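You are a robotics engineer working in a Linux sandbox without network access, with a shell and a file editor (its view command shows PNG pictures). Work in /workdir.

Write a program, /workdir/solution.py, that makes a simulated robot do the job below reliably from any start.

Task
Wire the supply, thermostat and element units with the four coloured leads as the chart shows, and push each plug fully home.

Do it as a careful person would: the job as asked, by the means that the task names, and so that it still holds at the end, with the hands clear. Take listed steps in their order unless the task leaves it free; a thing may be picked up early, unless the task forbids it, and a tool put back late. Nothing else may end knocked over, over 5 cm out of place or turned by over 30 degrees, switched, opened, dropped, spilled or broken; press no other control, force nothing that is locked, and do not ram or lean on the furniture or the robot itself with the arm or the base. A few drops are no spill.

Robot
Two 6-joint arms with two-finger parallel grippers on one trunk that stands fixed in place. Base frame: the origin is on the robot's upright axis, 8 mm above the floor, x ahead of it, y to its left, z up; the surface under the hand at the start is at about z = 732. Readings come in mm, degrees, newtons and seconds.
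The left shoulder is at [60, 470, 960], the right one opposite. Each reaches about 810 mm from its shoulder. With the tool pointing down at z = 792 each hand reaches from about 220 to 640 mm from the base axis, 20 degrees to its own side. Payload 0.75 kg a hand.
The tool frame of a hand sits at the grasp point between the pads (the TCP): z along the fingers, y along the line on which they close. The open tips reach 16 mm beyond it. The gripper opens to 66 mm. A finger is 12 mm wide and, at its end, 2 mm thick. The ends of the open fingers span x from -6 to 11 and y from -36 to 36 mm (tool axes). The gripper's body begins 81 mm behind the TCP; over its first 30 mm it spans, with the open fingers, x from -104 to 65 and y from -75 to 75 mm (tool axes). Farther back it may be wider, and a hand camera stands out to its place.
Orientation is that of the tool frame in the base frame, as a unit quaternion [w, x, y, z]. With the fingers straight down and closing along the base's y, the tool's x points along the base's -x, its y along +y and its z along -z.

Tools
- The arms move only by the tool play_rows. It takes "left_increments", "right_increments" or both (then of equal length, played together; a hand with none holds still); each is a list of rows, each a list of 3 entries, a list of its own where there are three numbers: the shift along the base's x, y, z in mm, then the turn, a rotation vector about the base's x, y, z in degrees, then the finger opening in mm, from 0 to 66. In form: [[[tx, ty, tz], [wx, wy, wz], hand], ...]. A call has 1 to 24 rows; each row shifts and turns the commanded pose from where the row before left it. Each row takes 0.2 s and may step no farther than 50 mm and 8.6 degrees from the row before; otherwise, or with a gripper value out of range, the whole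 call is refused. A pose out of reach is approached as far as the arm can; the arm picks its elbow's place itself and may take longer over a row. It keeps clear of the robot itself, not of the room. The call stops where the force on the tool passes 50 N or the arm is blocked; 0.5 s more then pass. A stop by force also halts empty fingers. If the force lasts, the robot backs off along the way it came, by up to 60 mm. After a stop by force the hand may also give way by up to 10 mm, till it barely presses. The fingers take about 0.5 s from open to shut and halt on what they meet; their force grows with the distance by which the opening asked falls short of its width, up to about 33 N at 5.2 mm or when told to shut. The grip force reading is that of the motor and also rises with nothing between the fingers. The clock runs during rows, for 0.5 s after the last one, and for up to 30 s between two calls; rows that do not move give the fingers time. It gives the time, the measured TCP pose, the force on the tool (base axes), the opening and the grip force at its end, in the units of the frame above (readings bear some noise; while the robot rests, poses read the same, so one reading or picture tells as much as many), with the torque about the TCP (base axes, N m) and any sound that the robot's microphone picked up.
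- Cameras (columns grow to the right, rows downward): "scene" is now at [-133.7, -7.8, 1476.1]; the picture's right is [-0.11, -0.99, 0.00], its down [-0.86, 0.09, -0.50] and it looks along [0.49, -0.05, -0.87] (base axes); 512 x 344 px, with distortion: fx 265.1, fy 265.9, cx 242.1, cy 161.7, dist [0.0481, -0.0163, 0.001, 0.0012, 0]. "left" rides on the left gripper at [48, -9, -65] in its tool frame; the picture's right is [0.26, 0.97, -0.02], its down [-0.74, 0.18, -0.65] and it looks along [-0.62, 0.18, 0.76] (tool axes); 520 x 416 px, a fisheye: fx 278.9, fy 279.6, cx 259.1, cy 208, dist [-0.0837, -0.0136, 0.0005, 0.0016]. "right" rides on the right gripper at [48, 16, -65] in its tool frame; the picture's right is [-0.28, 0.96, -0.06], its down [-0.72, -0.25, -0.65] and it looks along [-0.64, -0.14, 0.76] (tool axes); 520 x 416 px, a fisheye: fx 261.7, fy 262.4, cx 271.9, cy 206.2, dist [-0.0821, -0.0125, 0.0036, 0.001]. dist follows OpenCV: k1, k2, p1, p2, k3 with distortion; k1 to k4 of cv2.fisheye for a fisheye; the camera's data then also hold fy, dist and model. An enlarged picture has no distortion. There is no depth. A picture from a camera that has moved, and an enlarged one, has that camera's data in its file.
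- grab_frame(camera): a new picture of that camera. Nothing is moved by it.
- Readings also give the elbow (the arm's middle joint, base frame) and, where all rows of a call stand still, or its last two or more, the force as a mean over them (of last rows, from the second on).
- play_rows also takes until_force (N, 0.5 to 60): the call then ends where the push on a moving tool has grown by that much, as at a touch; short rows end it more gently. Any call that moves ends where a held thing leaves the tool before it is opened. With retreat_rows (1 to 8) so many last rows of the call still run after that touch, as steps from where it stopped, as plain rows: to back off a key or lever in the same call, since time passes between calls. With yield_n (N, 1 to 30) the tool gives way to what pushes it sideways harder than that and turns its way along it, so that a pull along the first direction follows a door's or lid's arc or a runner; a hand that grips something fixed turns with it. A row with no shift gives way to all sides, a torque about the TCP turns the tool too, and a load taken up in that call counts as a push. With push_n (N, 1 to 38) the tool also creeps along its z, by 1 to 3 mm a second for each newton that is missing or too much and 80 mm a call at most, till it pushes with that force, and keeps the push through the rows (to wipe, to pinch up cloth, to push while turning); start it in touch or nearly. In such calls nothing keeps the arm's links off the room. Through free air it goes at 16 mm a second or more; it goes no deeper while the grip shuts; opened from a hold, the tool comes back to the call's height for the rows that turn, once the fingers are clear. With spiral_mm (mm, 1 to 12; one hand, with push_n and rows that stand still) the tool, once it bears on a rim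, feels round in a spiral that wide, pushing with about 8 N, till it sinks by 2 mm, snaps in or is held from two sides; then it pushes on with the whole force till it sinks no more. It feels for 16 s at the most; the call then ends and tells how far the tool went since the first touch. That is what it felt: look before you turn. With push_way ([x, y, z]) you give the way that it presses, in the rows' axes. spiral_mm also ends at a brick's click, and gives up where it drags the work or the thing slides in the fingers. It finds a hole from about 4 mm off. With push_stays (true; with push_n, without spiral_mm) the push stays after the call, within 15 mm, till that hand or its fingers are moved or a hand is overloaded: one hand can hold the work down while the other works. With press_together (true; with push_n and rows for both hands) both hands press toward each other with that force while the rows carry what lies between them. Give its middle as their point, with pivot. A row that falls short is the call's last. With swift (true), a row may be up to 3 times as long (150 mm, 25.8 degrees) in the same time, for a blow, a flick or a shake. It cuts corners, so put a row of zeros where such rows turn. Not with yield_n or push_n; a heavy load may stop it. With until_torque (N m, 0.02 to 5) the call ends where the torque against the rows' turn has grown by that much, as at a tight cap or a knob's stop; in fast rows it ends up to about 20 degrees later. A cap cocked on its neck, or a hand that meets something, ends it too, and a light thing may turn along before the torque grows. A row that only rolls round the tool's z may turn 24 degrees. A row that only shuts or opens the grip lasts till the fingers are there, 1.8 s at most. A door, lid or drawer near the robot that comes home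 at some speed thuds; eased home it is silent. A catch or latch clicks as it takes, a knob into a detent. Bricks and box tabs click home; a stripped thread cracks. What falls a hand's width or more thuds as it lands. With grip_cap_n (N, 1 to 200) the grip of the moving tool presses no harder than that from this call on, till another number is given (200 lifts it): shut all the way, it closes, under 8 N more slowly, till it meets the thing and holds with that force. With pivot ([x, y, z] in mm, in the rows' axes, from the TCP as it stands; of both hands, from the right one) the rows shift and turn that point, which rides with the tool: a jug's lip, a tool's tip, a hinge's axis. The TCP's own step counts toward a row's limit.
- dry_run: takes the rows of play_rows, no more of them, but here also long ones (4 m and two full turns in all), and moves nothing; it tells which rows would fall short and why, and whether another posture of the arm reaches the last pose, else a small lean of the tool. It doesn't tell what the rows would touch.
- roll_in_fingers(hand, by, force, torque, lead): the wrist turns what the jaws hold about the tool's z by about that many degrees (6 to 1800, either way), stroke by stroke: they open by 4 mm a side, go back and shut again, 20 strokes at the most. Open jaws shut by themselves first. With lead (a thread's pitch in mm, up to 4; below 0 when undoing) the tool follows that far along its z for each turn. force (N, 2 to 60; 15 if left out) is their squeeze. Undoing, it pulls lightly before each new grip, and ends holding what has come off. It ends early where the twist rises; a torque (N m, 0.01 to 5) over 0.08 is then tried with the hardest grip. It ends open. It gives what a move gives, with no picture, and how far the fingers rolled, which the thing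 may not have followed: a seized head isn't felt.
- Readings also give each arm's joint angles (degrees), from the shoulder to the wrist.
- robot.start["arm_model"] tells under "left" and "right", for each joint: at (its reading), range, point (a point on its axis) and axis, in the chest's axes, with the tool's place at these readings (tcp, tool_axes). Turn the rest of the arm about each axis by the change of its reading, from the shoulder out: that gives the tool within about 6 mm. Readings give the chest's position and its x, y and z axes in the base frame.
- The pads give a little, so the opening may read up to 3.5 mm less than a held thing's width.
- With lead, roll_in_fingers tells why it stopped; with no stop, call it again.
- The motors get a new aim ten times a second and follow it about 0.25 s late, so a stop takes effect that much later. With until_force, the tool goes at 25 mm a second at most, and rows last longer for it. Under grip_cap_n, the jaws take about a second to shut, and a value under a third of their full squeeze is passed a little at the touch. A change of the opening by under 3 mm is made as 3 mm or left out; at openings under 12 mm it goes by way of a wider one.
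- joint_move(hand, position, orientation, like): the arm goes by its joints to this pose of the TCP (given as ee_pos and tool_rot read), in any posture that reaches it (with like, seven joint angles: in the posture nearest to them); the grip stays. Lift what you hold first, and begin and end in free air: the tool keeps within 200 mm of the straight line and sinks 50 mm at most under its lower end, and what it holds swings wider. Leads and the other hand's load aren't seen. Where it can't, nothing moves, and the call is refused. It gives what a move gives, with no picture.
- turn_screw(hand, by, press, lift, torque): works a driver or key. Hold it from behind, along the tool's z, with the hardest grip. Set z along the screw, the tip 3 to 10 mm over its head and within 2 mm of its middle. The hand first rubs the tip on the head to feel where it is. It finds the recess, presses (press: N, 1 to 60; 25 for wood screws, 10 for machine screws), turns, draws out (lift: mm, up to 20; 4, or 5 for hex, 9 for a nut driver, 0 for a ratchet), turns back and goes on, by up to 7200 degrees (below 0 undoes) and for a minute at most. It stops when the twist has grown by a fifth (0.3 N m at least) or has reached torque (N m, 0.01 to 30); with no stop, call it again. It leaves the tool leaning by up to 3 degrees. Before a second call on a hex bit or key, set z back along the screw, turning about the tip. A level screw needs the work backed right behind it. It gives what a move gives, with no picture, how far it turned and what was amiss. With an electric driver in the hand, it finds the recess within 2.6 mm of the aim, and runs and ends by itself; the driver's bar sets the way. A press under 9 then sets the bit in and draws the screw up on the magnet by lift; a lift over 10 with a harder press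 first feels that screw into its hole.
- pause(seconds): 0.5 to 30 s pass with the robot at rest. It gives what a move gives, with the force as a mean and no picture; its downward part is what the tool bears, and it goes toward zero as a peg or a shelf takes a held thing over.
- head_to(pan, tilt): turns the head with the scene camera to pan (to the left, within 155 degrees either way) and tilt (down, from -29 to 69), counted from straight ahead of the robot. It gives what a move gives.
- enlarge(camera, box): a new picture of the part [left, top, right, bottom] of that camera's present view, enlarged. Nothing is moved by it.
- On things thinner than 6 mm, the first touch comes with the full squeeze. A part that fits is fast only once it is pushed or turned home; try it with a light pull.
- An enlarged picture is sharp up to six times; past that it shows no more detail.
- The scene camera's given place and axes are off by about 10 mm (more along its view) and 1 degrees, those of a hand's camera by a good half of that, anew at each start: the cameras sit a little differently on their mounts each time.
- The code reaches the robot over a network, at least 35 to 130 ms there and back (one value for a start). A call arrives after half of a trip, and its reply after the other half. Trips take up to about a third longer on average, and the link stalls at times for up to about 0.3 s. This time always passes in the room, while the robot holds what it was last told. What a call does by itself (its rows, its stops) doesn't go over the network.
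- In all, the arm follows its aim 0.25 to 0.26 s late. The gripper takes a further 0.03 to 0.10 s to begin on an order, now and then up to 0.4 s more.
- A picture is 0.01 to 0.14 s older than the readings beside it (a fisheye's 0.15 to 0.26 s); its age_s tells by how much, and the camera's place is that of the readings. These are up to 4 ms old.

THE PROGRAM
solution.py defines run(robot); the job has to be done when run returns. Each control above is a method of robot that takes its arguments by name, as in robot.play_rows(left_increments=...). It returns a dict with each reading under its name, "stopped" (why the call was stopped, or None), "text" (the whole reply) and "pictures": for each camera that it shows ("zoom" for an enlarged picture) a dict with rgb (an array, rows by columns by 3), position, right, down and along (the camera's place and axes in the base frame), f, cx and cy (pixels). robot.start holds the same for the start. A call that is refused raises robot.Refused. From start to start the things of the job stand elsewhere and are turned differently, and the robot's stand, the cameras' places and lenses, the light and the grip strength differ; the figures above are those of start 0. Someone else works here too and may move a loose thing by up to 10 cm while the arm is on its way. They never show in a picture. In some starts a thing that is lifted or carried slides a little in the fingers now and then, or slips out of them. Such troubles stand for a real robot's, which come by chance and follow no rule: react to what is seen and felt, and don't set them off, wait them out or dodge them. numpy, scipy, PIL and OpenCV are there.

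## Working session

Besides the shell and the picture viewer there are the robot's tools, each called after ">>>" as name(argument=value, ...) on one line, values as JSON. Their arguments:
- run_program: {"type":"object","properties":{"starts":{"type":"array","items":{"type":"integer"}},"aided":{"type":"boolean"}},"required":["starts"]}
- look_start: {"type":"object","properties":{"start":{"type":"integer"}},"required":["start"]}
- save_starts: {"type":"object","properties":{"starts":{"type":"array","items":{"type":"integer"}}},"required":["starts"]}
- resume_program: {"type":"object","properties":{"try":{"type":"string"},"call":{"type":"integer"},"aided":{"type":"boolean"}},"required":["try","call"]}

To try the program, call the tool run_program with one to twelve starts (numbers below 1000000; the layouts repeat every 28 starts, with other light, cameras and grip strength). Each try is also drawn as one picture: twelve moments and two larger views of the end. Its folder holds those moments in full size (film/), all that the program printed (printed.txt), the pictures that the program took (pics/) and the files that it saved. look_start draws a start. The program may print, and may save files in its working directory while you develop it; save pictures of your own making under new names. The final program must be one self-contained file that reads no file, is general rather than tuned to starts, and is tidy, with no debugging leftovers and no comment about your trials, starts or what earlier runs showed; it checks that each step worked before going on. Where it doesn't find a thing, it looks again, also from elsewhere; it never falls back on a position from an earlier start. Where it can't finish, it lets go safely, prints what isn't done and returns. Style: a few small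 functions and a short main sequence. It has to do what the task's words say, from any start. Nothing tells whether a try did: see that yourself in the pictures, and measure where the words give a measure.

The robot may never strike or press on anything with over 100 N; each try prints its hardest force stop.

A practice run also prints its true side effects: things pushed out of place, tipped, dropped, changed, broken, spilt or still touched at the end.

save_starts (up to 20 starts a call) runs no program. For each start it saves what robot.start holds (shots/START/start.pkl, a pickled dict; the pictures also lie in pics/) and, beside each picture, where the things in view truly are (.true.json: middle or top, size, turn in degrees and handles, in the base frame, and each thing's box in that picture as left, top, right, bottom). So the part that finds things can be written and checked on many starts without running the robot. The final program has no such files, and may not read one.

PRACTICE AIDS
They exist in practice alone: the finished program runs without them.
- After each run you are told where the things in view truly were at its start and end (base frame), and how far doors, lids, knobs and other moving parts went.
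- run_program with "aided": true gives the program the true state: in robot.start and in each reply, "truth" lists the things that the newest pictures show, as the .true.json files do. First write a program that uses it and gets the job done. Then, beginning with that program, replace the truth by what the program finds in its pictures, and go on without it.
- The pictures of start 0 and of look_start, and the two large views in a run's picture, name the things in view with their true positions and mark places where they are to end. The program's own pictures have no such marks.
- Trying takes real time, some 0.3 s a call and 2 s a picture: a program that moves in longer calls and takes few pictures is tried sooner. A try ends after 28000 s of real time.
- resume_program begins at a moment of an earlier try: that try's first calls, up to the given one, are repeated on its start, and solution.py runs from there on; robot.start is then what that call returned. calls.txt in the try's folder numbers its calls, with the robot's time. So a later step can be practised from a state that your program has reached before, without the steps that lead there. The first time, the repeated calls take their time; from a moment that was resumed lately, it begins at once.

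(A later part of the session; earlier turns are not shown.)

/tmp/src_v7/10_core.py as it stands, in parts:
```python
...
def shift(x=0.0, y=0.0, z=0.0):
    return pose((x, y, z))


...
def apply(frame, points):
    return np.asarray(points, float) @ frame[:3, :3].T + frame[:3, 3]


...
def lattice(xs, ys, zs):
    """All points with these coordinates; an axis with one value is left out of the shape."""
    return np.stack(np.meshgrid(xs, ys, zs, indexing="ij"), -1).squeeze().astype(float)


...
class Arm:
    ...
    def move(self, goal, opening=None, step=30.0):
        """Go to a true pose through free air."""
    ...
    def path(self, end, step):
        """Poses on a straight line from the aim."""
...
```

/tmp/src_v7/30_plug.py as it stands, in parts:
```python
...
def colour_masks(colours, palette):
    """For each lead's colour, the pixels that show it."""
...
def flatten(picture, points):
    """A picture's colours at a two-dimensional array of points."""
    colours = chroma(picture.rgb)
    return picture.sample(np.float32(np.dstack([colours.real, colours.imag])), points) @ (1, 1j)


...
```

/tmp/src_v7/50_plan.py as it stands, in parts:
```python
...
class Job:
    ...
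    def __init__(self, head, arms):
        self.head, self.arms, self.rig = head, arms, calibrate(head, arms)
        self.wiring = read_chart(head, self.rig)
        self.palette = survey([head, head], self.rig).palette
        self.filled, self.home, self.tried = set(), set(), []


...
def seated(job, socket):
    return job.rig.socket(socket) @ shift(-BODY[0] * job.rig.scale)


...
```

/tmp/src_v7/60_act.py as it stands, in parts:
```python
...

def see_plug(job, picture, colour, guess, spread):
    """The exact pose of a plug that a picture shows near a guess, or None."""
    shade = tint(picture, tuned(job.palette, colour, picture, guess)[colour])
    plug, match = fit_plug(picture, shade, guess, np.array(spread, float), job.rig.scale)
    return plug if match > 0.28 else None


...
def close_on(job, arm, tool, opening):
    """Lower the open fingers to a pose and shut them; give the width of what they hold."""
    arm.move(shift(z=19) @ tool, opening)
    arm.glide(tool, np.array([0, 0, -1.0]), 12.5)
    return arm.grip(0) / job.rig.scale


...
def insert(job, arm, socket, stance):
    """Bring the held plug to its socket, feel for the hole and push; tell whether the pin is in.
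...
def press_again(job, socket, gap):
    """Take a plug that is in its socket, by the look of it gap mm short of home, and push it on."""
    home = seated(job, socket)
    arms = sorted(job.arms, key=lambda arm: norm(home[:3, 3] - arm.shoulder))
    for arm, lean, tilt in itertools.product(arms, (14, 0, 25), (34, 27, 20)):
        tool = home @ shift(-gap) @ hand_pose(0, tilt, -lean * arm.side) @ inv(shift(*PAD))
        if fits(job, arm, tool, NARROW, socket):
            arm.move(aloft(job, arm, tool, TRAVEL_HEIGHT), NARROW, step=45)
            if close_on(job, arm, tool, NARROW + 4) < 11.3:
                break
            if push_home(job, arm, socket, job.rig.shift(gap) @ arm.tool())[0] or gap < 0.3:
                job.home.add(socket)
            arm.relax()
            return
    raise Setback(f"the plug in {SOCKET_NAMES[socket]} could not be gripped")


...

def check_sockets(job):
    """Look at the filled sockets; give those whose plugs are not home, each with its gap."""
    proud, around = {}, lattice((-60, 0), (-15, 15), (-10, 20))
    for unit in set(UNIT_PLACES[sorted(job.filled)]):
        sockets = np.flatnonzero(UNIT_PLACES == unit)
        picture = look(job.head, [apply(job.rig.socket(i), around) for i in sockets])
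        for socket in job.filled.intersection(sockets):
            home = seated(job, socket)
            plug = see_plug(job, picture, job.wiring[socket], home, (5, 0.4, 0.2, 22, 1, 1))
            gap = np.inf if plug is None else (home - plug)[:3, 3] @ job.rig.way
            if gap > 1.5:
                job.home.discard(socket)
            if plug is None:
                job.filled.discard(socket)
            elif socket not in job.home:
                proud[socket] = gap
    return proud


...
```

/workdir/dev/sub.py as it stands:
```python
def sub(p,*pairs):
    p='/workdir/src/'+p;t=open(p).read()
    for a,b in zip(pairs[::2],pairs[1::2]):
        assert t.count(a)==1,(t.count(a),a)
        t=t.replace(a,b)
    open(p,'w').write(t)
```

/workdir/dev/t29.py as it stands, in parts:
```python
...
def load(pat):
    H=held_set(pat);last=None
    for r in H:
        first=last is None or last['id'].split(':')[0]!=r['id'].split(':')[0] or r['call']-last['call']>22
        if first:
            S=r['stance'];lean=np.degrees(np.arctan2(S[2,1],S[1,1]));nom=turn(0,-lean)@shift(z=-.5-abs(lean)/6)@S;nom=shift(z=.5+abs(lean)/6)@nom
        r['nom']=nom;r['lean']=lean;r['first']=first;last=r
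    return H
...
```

```bash
cd /workdir && python3 - <<'E'
import sys; sys.path.insert(0,'dev')
from sub import sub
sub('60_act.py',
'''def see_plug(job, picture, colour, guess, spread):''','''def see_plug(job, picture, colour, guess, spread, least_match=0.28):''',
'match > 0.28 else','match > least_match else',
'''def check_sockets(job):
    """Look at the filled sockets; give those whose plugs are not home, each with its gap."""
''','''def check_socket(job, picture, socket):
    """Note whether a plug has left its socket or stands proud of it; give by how much. Another
    cord that hangs in front of it makes that measure less sure."""
    home, colour = seated(job, socket), job.wiring[socket]
    body = apply(home, lattice(range(-17, 18), range(-6, 7), 0))
    masks = colour_masks(flatten(picture, body), job.palette)
    plug = see_plug(job, picture, colour, home, (5, 0.4, 0.2, 22, 1, 1), least_match=0.1)
    gone = plug is None or masks.pop(colour).mean() < 0.5
    gap = np.inf if gone else (home - plug)[:3, 3] @ job.rig.way
    if gone:
        job.filled.discard(socket)
    if gap > 2 + 20 * sum(masks.values()).mean():
        job.home.discard(socket)
    return gap


def check_sockets(job):
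    """Look at the filled sockets; give those whose plugs are not home, each with its gap."""
''',
'''            home = seated(job, socket)
            plug = see_plug(job, picture, job.wiring[socket], home, (5, 0.4, 0.2, 22, 1, 1))
            gap = np.inf if plug is None else (home - plug)[:3, 3] @ job.rig.way
            if gap > 1.5:
                job.home.discard(socket)
            if plug is None:
                job.filled.discard(socket)
            elif socket not in job.home:
                proud[socket] = gap
''','''            gap = check_socket(job, picture, socket)
            if socket in job.filled - job.home:
                proud[socket] = gap
''',
'''    """Take a plug that is in its socket, by the look of it gap mm short of home, and push it on."""
    home = seated(job, socket)
''','''    """Take a plug that is in its socket, by the look of it gap mm short of home, and push it on.
    One that looks flush counts as home when it goes no farther."""
    home, flush = seated(job, socket), gap < (2 if job.pressed.count(socket) > 1 else 0.3)
    job.pressed.append(socket)
''','[0] or gap < 0.3:','[0] or flush:',
'arm.move(shift(z=19) @ tool, opening)','arm.move(shift(z=19) @ tool, opening, step=15)')
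sub('50_plan.py','self.filled, self.home, self.tried = set(), set(), []','self.filled, self.home, self.tried, self.pressed = set(), set(), [], []')
E
awk 'length>100' src/*.py; python3 dev/build.py
python3 - <<'E'
import pickle
for d,lo,hi in (('141',214,219),('140',444,455)):
    s,l=pickle.load(open(f'/workdir/runs/050_start{d}/calls.pkl','rb'))
    for i in range(lo,hi):
        n,k,r=l[i]
        if n=='play_rows': print(d,i+1,len(k.get('left_increments',[])),r['left_ee_pos'],r['left_ft_force'],r['left_width'],(r['stopped'] or '')[:20])
E
python3 dev/t25.py 050/141:204 050/141:227 050/140:387 050/140:417 050/140:464 050/140:668
```

```text
1407 lines
141 215 2 [371.0, 18.3, 758.9] [5.1, -10.4, 3.1] 11.9 
141 216 7 [371.0, 18.7, 825.6] [2.1, -2.4, -7.3] 11.9 
141 217 3 [375.3, 18.3, 829.7] [-5.7, 7.4, 0.9] 11.9 
141 218 11 [396.4, 74.4, 838.2] [3.6, -5.5, -8.3] 12.0 stopped in row 10 (l
141 219 5 [391.5, 74.6, 768.2] [1.6, -6.3, 3.7] 11.9 
140 445 3 [477.1, 82.3, 786.0] [3.6, -4.8, -0.6] 12.8 
140 446 4 [455.2, 81.0, 782.9] [7.4, -10.2, -7.6] 12.8 
140 448 5 [453.6, 78.7, 820.8] [1.5, -2.7, -9.0] 12.8 
140 449 4 [432.1, 76.5, 821.5] [10.6, -16.6, -7.1] 12.8 
140 450 19 [357.5, 14.6, 825.6] [4.1, 7.2, -2.5] 12.8 
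140 451 6 [351.3, 10.1, 764.6] [15.1, -3.2, 5.3] 12.8 
140 452 2 [343.9, 8.9, 760.8] [13.2, -2.0, 3.7] 31.0 
140 453 9 [347.4, 23.4, 793.2] [11.5, -11.3, -8.6] 30.6 
140 454 7 [360.6, 34.6, 875.4] [25.6, -22.7, -30.6] 66.1 
140 455 18 [368.5, 40.1, 870.7] [-3.2, 2.8, -5.0] 56.1 stopped in row 2 (le
```

View /workdir/view/m.png

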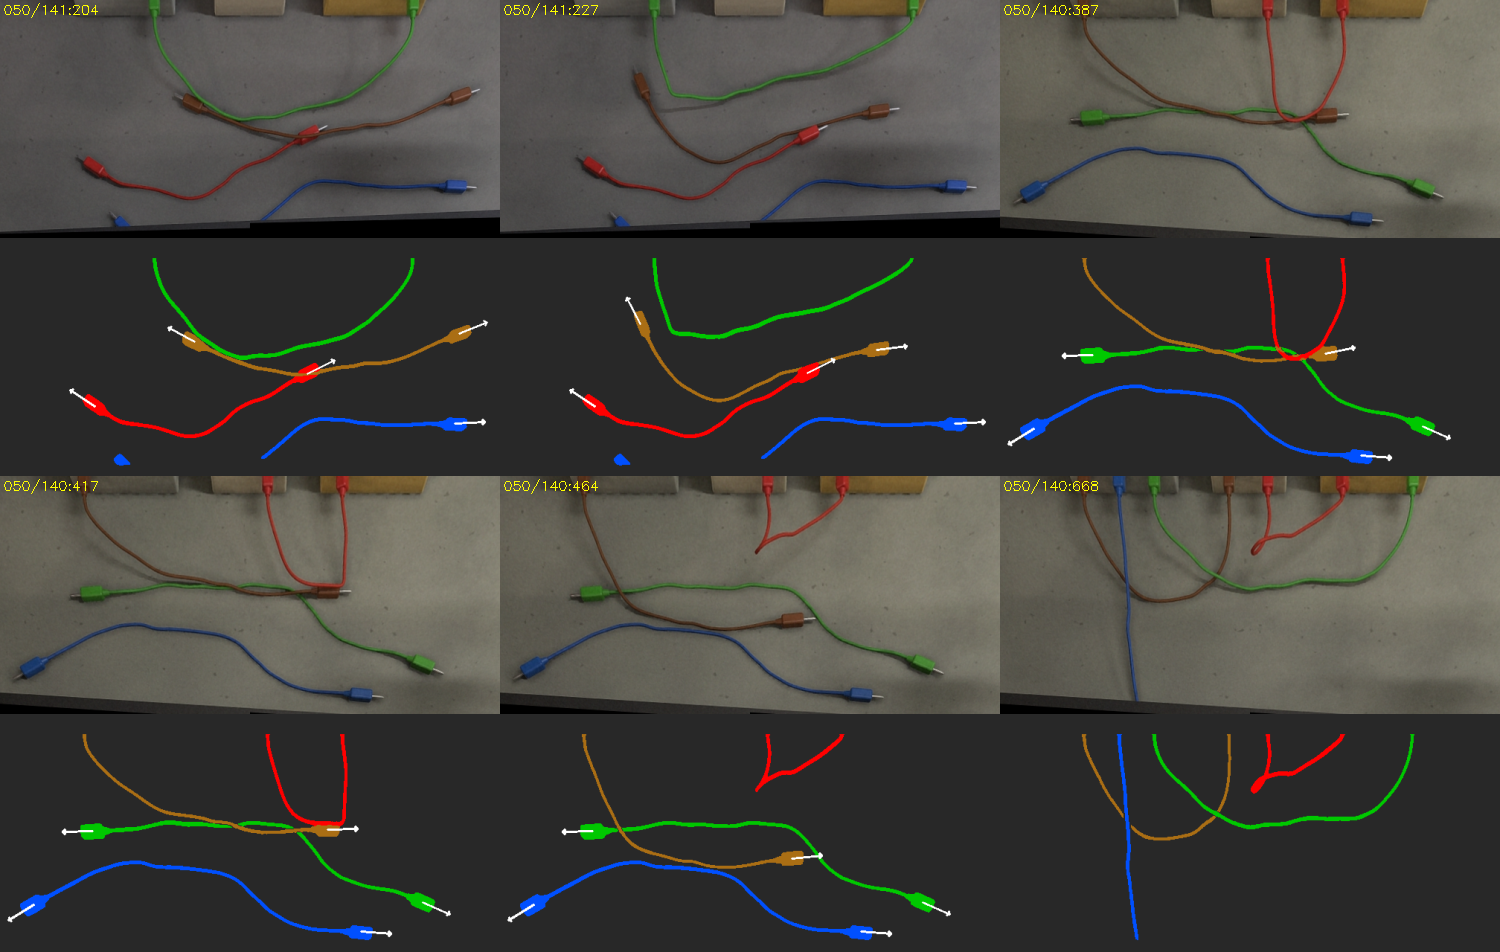

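```bash
cd /workdir && wc -l src/*.py && cat src/10_core.py src/20_rig.py
```

```text
  309 src/10_core.py
  176 src/20_rig.py
  131 src/30_plug.py
   90 src/40_table.py
  236 src/50_plan.py
  367 src/60_act.py
 1309 total
"""Wire the supply, thermostat and element units with the four leads as the chart shows.

Lengths are in mm, angles in degrees, forces in newtons; a pose is a 4 x 4 matrix.
"""
import itertools
from collections import namedtuple

import cv2
import numpy as np
from numpy.linalg import inv, norm
from scipy.ndimage import gaussian_filter
from scipy.optimize import least_squares, linear_sum_assignment
from scipy.sparse.csgraph import dijkstra, minimum_spanning_tree
from scipy.spatial.transform import Rotation


class Setback(Exception):
    """A step did not come out as meant."""


# ---------------------------------------------------------------- geometry

def pose(position=(0, 0, 0), axes=np.eye(3)):
    result = np.eye(4)
    result[:3, :3], result[:3, 3] = axes, position
    return result


def shift(x=0.0, y=0.0, z=0.0):
    return pose((x, y, z))


def turn(axis, angle):
    """The pose that turns about axis 0, 1 or 2."""
    a, b = (axis + 1) % 3, (axis + 2) % 3
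    result = np.eye(4)
    result[a, a] = result[b, b] = np.cos(np.radians(angle))
    result[b, a] = np.sin(np.radians(angle))
    result[a, b] = -result[b, a]
    return result


def nudge(values):
    """The pose of a shift and a rotation vector."""
    return pose(values[:3], cv2.Rodrigues(np.radians(values[3:6]))[0])


def difference(to, start):
    """The shift and rotation vector, in base axes, that lead from one pose to another."""
    spin = Rotation.from_matrix(to[:3, :3] @ start[:3, :3].T).as_rotvec(degrees=True)
    return np.r_[to[:3, 3] - start[:3, 3], spin]


def apply(frame, points):
    return np.asarray(points, float) @ frame[:3, :3].T + frame[:3, 3]


def heading(vector):
    return np.degrees(np.arctan2(vector[1], vector[0]))


def lattice(xs, ys, zs):
    """All points with these coordinates; an axis with one value is left out of the shape."""
    return np.stack(np.meshgrid(xs, ys, zs, indexing="ij"), -1).squeeze().astype(float)


# ---------------------------------------------------------------- arm kinematics

JOINT_AXES = (2, 1, 1, 2, 1, 2)
LINKS = [shift(), shift(59.5, 0, 300), shift(z=200), shift(z=100), shift(z=104.7), shift(z=95)]
UPPER_ARM, ELBOW_OFFSET, FOREARM, HAND = 305.84, 11.218, 300.0, 199.7
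REACH = 598.0                                          # shoulder to wrist
STIFFNESS = np.array([1.5, 3.0, 3.0, 1.5, 1.5, 0.6])   # N m a degree
PLAY = np.array([0.10, 0.75, 0.38, 0.06, 0.2, 0.08])   # lead of the aim that overcomes friction
BIAS = np.array([0, -0.25, -0.05, 0, 0, 0])            # lead of the aim in the middle of that play


def forward(shoulder, joints):
    """The tool's pose, and its Jacobian in metres and radians."""
    frame, origins, axes = pose(shoulder), [], []
    for axis, angle, link in zip(JOINT_AXES, joints, LINKS):
        origins.append(frame[:3, 3])
        axes.append(frame[:3, axis])
        frame = frame @ turn(axis, angle) @ link
    return frame, np.hstack([np.cross(axes, frame[:3, 3] - origins) / 1000, axes]).T


def hand_pose(yaw, tilt, lean=0.0):
    """Fingers down, the camera looking along yaw; tilt swings them ahead, lean to the left."""
    return turn(2, yaw) @ turn(0, lean) @ turn(1, 180 - tilt)


def wrist_of(tool):
    return tool[:3, 3] - HAND * tool[:3, 2]


def inverse(shoulder, tool):
    """The elbow-up joint angles for a pose of the tool."""
    wrist = wrist_of(tool) - shoulder
    span = min(norm(wrist), UPPER_ARM + FOREARM - 0.01)
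    slope = np.degrees(np.arccos(wrist[2] / norm(wrist)))
    lift, drop = (np.degrees(np.arccos((a * a + span * span - b * b) / (2 * a * span)))
                  for a, b in ((UPPER_ARM, FOREARM), (FOREARM, UPPER_ARM)))
    upper, fore = slope - lift - ELBOW_OFFSET, slope + drop
    hand = (turn(2, heading(wrist)) @ turn(1, fore)).T @ tool
    return np.array([heading(wrist), upper, fore - upper, heading(hand[:, 2]),
                     np.degrees(np.arccos(hand[2, 2])), heading([-hand[2, 0], hand[2, 1]])])


# ---------------------------------------------------------------- cameras

class Picture:
    """An enlarged picture, which has no distortion, and where it was taken from."""

    def __init__(self, data, camera):
        self.rgb, self.focus, self.centre = data["rgb"], data["f"], (data["cx"], data["cy"])
        self.camera, self.joints, self.read = camera, camera.joints(), camera_pose(data)
        self.pose = camera.corrected(self.read, self.joints, camera.errors)

    def project(self, points, place=None):
        local = apply(inv(self.pose if place is None else place), points)
        return local[..., :2] / np.maximum(local[..., 2:], 1) * self.focus + self.centre

    def zoom(self, place):
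        """Pixels a millimetre at a pose."""
        return self.focus / norm((place - self.pose)[:3, 3])

    def sample(self, image, points):
        """The values of an image of this picture at a two-dimensional array of points."""
        pixels = self.project(points).astype(np.float32)
        return cv2.remap(image, pixels[..., 0], pixels[..., 1], cv2.INTER_LINEAR)

    def grey(self):
        return cv2.cvtColor(self.rgb, cv2.COLOR_RGB2GRAY).astype(np.float32)


def camera_pose(data):
    axes = Rotation.from_matrix(np.c_[data["right"], data["down"], data["along"]])
    return pose(data["position"], axes.as_matrix())


class Head:
    """The scene camera; its errors are those of its place on the mount."""
    spread = np.array([8, 8, 14, 1, 1, 1.0])

    def __init__(self, robot, pan, tilt):
        self.robot, self.name, self.errors = robot, "scene", np.zeros(6)
        robot.head_to(pan=pan, tilt=tilt)
        self.lens = robot.grab_frame(camera="scene")["pictures"]["scene"]

    def joints(self):
        return None

    def corrected(self, read, joints, errors):
        return read @ nudge(errors)

    def eye(self):
        return self.corrected(camera_pose(self.lens), None, self.errors)


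def frame_pixels(camera, points):
    """Where points lie in a camera's whole, distorted view."""
    local, lens = apply(inv(camera.eye()), np.reshape(points, (-1, 3))), camera.lens
    aside = norm(local[:, :2], axis=1, keepdims=True) + 1e-9
    angle = np.minimum(np.arctan2(aside, local[:, 2:]), 0.95)
    radius = angle if lens.get("model") == "fisheye" else np.tan(angle)
    radius = radius * (1 + lens.get("dist", [0])[0] * radius ** 2)
< truncated lines 226-249 >
...d_pose(0, 0)
        self.lens = robot.grab_frame(camera=name)["pictures"][name]
        self.mount = inv(self.reading()) @ camera_pose(self.lens)
        self.errors, self.miss, self.opening = np.zeros(12), np.zeros(3), 66.0
        self.aim, self.trim, self.origin = self.reading(), np.zeros(3), self.reading()

    def value(self, key):
        return np.array(self.reply[f"{self.name}_{key}"], float)

    def reading(self):
        return pose(self.value("ee_pos"),
                    Rotation.from_quat(np.roll(self.value("tool_rot"), -1)).as_matrix())

    def joints(self):
        return inverse(self.shoulder, self.reading())

    def tool(self):
        """Where the tool truly is."""
        return forward(self.shoulder, self.joints() + self.errors[:6])[0]

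    def corrected(self, read, joints, errors):
        true, told = (forward(self.shoulder, q)[0] for q in (joints + errors[:6], joints))
        return true @ inv(told) @ read @ nudge(errors[6:])

    def eye(self):
        return self.tool() @ self.mount @ nudge(self.errors[6:])

    def aim_for(self, goal, way=None, push=0.0):
        """The pose to command for a true one: it leads by what friction and the push take up."""
        wanted = inverse(self.shoulder, goal) - self.errors[:6]
        travel, give = wanted - self.joints(), 0
        if way is not None:
            jacobian = forward(self.shoulder, wanted)[1]
            travel = np.degrees(np.linalg.solve(jacobian, np.r_[way * 0.005, 0, 0, 0]))
            give = jacobian[:3].T @ way * push / STIFFNESS
        return forward(self.shoulder, wanted + BIAS + PLAY * np.clip(travel / 0.1, -1, 1) + give)[0]

    def move(self, goal, opening=None, step=30.0):
        """Go to a true pose through free air."""
        self.opening = self.opening if opening is None else opening
        poses = self.path(self.aim_for(goal), step)
        self.play(poses + poses[-1:] * 2)
        drift = nudge(0.5 * difference(self.felt_aim(), self.aim))
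        self.aim = pose(self.aim[:3, 3] + drift[:3, 3], (drift @ self.aim)[:3, :3])
        self.trim = np.zeros(3)

    def park(self):
        """Go out of the scene camera's way; by the joints, if the wrist has turned over."""
        if abs(self.value("joint angles")[4]) > 110:
            self.reply = self.robot.joint_move(
                hand=self.name, position=self.rest[:3, 3].tolist(), orientation=[0, 0, 1, 0],
                like=np.insert(inverse(self.shoulder, self.rest), 2, 0).tolist())
            self.aim = self.rest
        self.move(self.rest, 40, step=45)

    def advance(self, goal, way, push=0.0):
        """Take one short step to a true pose, pushing along its way."""
        self.play(self.path(shift(*self.trim) @ self.aim_for(goal, way, push), 8))

    def glide(self, goal, way, length):
        """Come to a true pose along a straight way, steering by the readings."""
        for left in np.linspace(length, 0, 1 + round(length / 2.5)):
            stage = shift(*-way * left) @ goal
            self.advance(stage, way)
            self.trim += 0.55 * np.clip(difference(stage, self.tool())[:3], -4, 4)

    def relax(self):
        """Stop pressing on anything."""
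        self.play(self.path(forward(self.shoulder, self.joints() + BIAS)[0], 12))

    def grip(self, opening):
        self.opening, self.origin = opening, self.origin if opening else self.tool()
        self.play([self.aim] * 2)
        return float(self.value("width"))

    def swing(self, start, end):
        """The turn about the vertical between two poses, the way round that the joints allow."""
        return (inverse(self.shoulder, end) - inverse(self.shoulder, start)) @ (1, 0, 0, 0, 0, -1)

    def path(self, end, step):
        """Poses on a straight line from the aim."""
        swing = self.swing(self.aim, end)
        change = difference(end, pose(self.aim[:3, 3], (turn(2, swing) @ self.aim)[:3, :3]))
        rest = turn(2, -swing)[:3, :3] @ change[3:]
        count = 1 + int(max(norm(change[:3]) / step, norm(rest + (0, 0, swing)) / 7.5))
        poses = []
        for part in np.arange(1, count + 1) / count:
            tool = turn(2, swing * part) @ nudge(np.r_[0, 0, 0, rest * part]) @ self.aim
            tool[:3, 3] = self.aim[:3, 3] + change[:3] * part
            poses.append(self.drawn_in(tool, REACH + 6))
        return poses

    def drawn_in(self, tool, reach):
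        """A pose brought toward the shoulder until the wrist is within a reach."""
        wrist = wrist_of(tool) - self.shoulder
        return shift(*wrist * min(0, reach / norm(wrist) - 1)) @ tool

    def play(self, poses):
        steps = [difference(b, a) for a, b in zip([self.aim] + poses, poses)]
        rows = [[s[:3].tolist(), s[3:].tolist(), float(self.opening)] for s in steps]
        for first in range(0, len(rows), 24):
            self.reply = self.robot.play_rows(**{f"{self.name}_increments": rows[first:first + 24]})
            if self.reply["stopped"] or "out of reach" in self.reply["text"]:
                self.aim = self.reading()
                raise Setback(self.reply["stopped"] or f"the {self.name} arm fell short")
        self.aim = poses[-1]

    def felt_aim(self):
        """The commanded pose, reckoned from the motors' effort while nothing is touched."""
        tool, jacobian = forward(self.shoulder, self.joints())
        force = self.reply.get(f"{self.name}_mean force", self.value("ft_force"))
        lever = (wrist_of(tool) - tool[:3, 3]) / 1000
        wrench = np.r_[force, np.cross(lever, force) + self.value("moment")]
        return forward(self.shoulder, self.joints() - jacobian.T @ wrench / STIFFNESS)[0]

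    def reaches(self, tool):
        joints = inverse(self.shoulder, tool) - self.errors[:6]
        return (230 < norm(wrist_of(tool) - self.shoulder) < REACH - 8 and abs(joints[3]) < 100
                and 12 < joints[4] < 118 and abs(joints[5]) < 165)


# ---------------------------------------------------------------- the units and their sockets

UNIT_PLACES = np.array([1, 1, 1, 0, 0, -1, -1, -1])
SOCKET_PLACES = np.array([45, 0, -45, 25, -25, 45, 0, -45])   # from the middle of the unit
SOCKET_NAMES = ("supply L", "supply N", "supply E", "thermostat IN", "thermostat OUT",
                "element L", "element N", "element E")
DISC_RADIUS, SOCKET_HEIGHT = 9.0, 44.0

Sighting = namedtuple("Sighting", "picture sockets pixels")


class Rig:
    """The row of units. Its frame lies mid-way along the sockets, x pointing into them."""
    spread = np.array([30, 30, 30, 5, 10, 0.05])

    def __init__(self, values):
        self.values, (self.yaw, self.spacing, self.scale) = np.array(values), values[3:]
        self.frame = shift(*values[:3]) @ turn(2, self.yaw)
        self.places = UNIT_PLACES * self.spacing + SOCKET_PLACES * self.scale
        self.points = apply(self.frame, lattice(0, self.places, 0))
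        self.table, self.way = values[2] - SOCKET_HEIGHT, self.frame[:3, 0]

    def socket(self, index):
        return self.frame @ shift(y=self.places[index])

    def before(self, point):
        """How far a point lies in front of the units' faces."""
        return (self.points[0] - point) @ self.way

    def shift(self, x=0.0, y=0.0, z=0.0):
        """A shift along the rig's axes."""
        return pose(self.frame[:3, :3] @ (x, y, z))


def find_discs(picture, frame, half_width, half_height):
    """The points of an upright plane at which the picture shows a socket's dark disc."""
    grid = apply(frame, lattice(0, np.arange(-half_width, half_width, 0.7),
                                np.arange(-half_height, half_height, 0.7)))
    flat = np.log(picture.sample(picture.grey(), grid) + 8)
    radius = norm(np.mgrid[-17:18, -17:18], axis=0) * 0.7
    model = (radius > DISC_RADIUS) + 0.35 * (abs(radius - 2.7) < 0.7)
    model = cv2.GaussianBlur((model - model.mean()).astype(np.float32), (0, 0), 1.2)
    match = cv2.matchTemplate(flat, model, cv2.TM_CCOEFF_NORMED)
    contrast = cv2.matchTemplate(flat, model - model.mean(), cv2.TM_CCORR) / (model ** 2).sum()
    peaks = (match == cv2.dilate(match, np.ones((25, 25)))) & (match > 0.76) & (contrast > 0.25)
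    return grid[17:-17, 17:-17][peaks][np.argsort(-match[peaks])]


def disc_centre(picture, frame):
    """The exact middle of the disc that shows near a frame's origin, or None."""
    angles = np.linspace(0, 2 * np.pi, 90, endpoint=False)
    spokes = np.c_[0 * angles, np.cos(angles), np.sin(angles)]
    terms = np.c_[spokes + (1, 0, 0), np.cos(2 * angles), np.sin(2 * angles)]
    radii = np.linspace(0.65, 1.35, 100) * DISC_RADIUS
    for _ in range(2):
        shades = picture.sample(picture.grey(), apply(frame, spokes[:, None] * radii[:, None]))
        rim = radii[np.gradient(cv2.GaussianBlur(shades, (25, 3), 0), axis=1).argmax(1)]
        fit = least_squares(lambda v: terms @ v - rim, [np.median(rim), 0, 0, 0, 0],
                            lambda v: terms.copy(), loss="cauchy", f_scale=0.15)
        frame = frame @ shift(0, *fit.x[1:3])
    return frame[:3, 3] if np.mean(abs(fit.fun) < 0.25) > 0.7 else None


def disc_rows(picture, axes, expected, slack):
    """Rows of discs that are spaced like the expected points and show within slack of them."""
    half_width = norm(expected[-1] - expected[0]) / 2
    found = find_discs(picture, pose(expected.mean(0), axes), half_width + slack + 15, slack + 15)
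    for offset in sorted(found - expected[len(expected) // 2], key=norm):
        gaps = norm(found - (expected + offset)[:, None], axis=2)
        if gaps.min(1).max() < 3 + 0.2 * slack:
            yield found[gaps.argmin(1)]


def sight(picture, rig, sockets, slack):
    """Measure a group of sockets, which may be nearer or farther than expected, or give None."""
    expected, axes = rig.points[sockets], rig.frame[:3, :3]
    step = (expected.mean(0) - picture.pose[:3, 3]) * slack / 500
    for farther in (0, -1, 1, -2, 2):
        for row in disc_rows(picture, axes, expected + farther * step, slack):
            centres = [disc_centre(picture, pose(point, axes)) for point in row]
            if all(centre is not None for centre in centres):
                return Sighting(picture, sockets, picture.project(centres))
    return None


def adjust(rig, cameras, sightings):
    """Fit the rig's place and the errors of the cameras and arms to all sightings."""
    parts = np.cumsum([6] + [len(camera.errors) for camera in cameras])[:-1]
    spread = np.concatenate([Rig.spread] + [camera.spread for camera in cameras])
    prior = np.r_[rig.values, np.zeros(len(spread) - 6)]

    def misfit(values):
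        place, *errors = np.split(values, parts)
        points, result = Rig(place).points, [(values - prior) / spread]
        for picture, sockets, pixels in sightings:
            eye = picture.camera.corrected(picture.read, picture.joints,
                                           errors[cameras.index(picture.camera)])
            noise = picture.focus * (0.0005 + 0.1 / norm(points[sockets[0]] - eye[:3, 3]))
            result.append((picture.project(points[sockets], eye) - pixels).ravel() / noise)
        return np.concatenate(result)

    start = np.concatenate([rig.values] + [camera.errors for camera in cameras])
    fit = least_squares(misfit, start, x_scale=spread, max_nfev=6)
    place, *errors = np.split(fit.x, parts)
    for camera, values in zip(cameras, errors):
        camera.errors = values
    return Rig(place), np.sqrt(np.mean(fit.fun[len(spread):] ** 2))


def find_rig(head):
    """A first estimate of the rig from the row of eight discs in the scene camera's view."""
    for x, half_width in ((510, 360), (450, 330), (580, 330), (510, 460)):
        plane = shift(x, 0, 780)
        picture = look(head, apply(plane, lattice(0, (-half_width, half_width), (-80, 80))))
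        found = find_discs(picture, plane, half_width + 20, 160)[:8]
        if len(found) < 8:
            continue
        found = found[np.argsort(-found[:, 1])]
        pixels, usual = picture.project(found), np.r_[found.mean(0)[:2], 785, 0, 165, 0.97]
        fit = least_squares(lambda v: np.r_[(picture.project(Rig(v).points) - pixels).ravel(),
                                            (v - usual) / (200, 200, 15, 20, 3, 0.05)], usual)
        if abs(fit.fun[:16]).max() < 2.5:
            return Rig(fit.x)
    raise Setback("the eight sockets are not in view")


# Unit looked at (1 the arm's own, 0 the middle one), yaw, tilt, lean, distance, and the angle
# by which the unit lies ahead of the fingers' direction; for the left arm.
VIEWS = ((1, 0, 35, 0, 300, 10), (1, -45, 30, 0, 280, 10), (0, -50, 35, 0, 400, 15),
         (0, -20, 40, 0, 260, 10), (0, 10, 15, -10, 330, 45), (1, 38, 30, 0, 270, 12),
         (1, 10, 45, 25, 320, 10), (1, -20, 5, 10, 230, 38), (1, 15, 25, -22, 270, 24),
         (1, 25, 10, -20, 220, 38), (1, 0, 20, 0, 170, 40), (0, 0, 15, -20, 180, 40))


def sight_units(camera, rig, units, slack):
    """Sightings of those of the units that lie in the camera's view. Where the slack is small,
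    each socket counts by itself, as a finger may hide the others."""
    size, result = np.array(camera.lens["rgb"].shape[1::-1]), []
    for unit in units:
        sockets = np.flatnonzero(UNIT_PLACES == unit)
        if norm(frame_pixels(camera, rig.points[sockets]) / size - 0.5, axis=1).max() < 0.45:
            margin = lattice(0, (-1, 1), (-1, 1)).reshape(-1, 1, 3) * (slack + 15)
            picture = look(camera, rig.points[sockets] + margin)
            groups = [sockets] if slack > 12 else sockets[:, None]
            result += [sight(picture, rig, group, slack) for group in groups]
    return [sighting for sighting in result if sighting]


def viewpoints(arm, rig):
    """The poses from which an arm looks at the sockets, drawn in where they are beyond reach."""
    for unit, yaw, tilt, lean, distance, ahead in VIEWS:
        tool = hand_pose(rig.yaw + yaw * arm.side, tilt, lean * arm.side)
        target = shift(*arm.mount[:3, 3]) @ turn(1, -ahead) @ shift(z=distance)
        middle = apply(rig.frame, (0, unit * arm.side * rig.spacing, 0))
        yield arm.drawn_in(shift(*(middle - (tool @ target)[:3, 3])) @ tool, REACH - 25)


def calibrate(head, arms):
    """Look at the sockets from many sides to learn their places and the robot's own errors."""
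    rig = find_rig(head)
    sightings = sight_units(head, rig, (1, 0, -1), 15)
    for arm in arms:
        views = 0
        for tool in viewpoints(arm, rig):
            arm.move(tool, 66, step=40)
            units = (arm.side, 0) if views else (arm.side,)
            seen = sight_units(arm, rig, units, (60, 35, 25, 12)[min(views, 3)])
            if seen:
                views, sightings = views + 1, sightings + seen
                rig, scatter = adjust(rig, [head] + arms, sightings)
        arm.park()
        if views < 6 or scatter > 4:
            raise Setback(f"the {arm.name} camera did not see the sockets well enough")
    return rig
```

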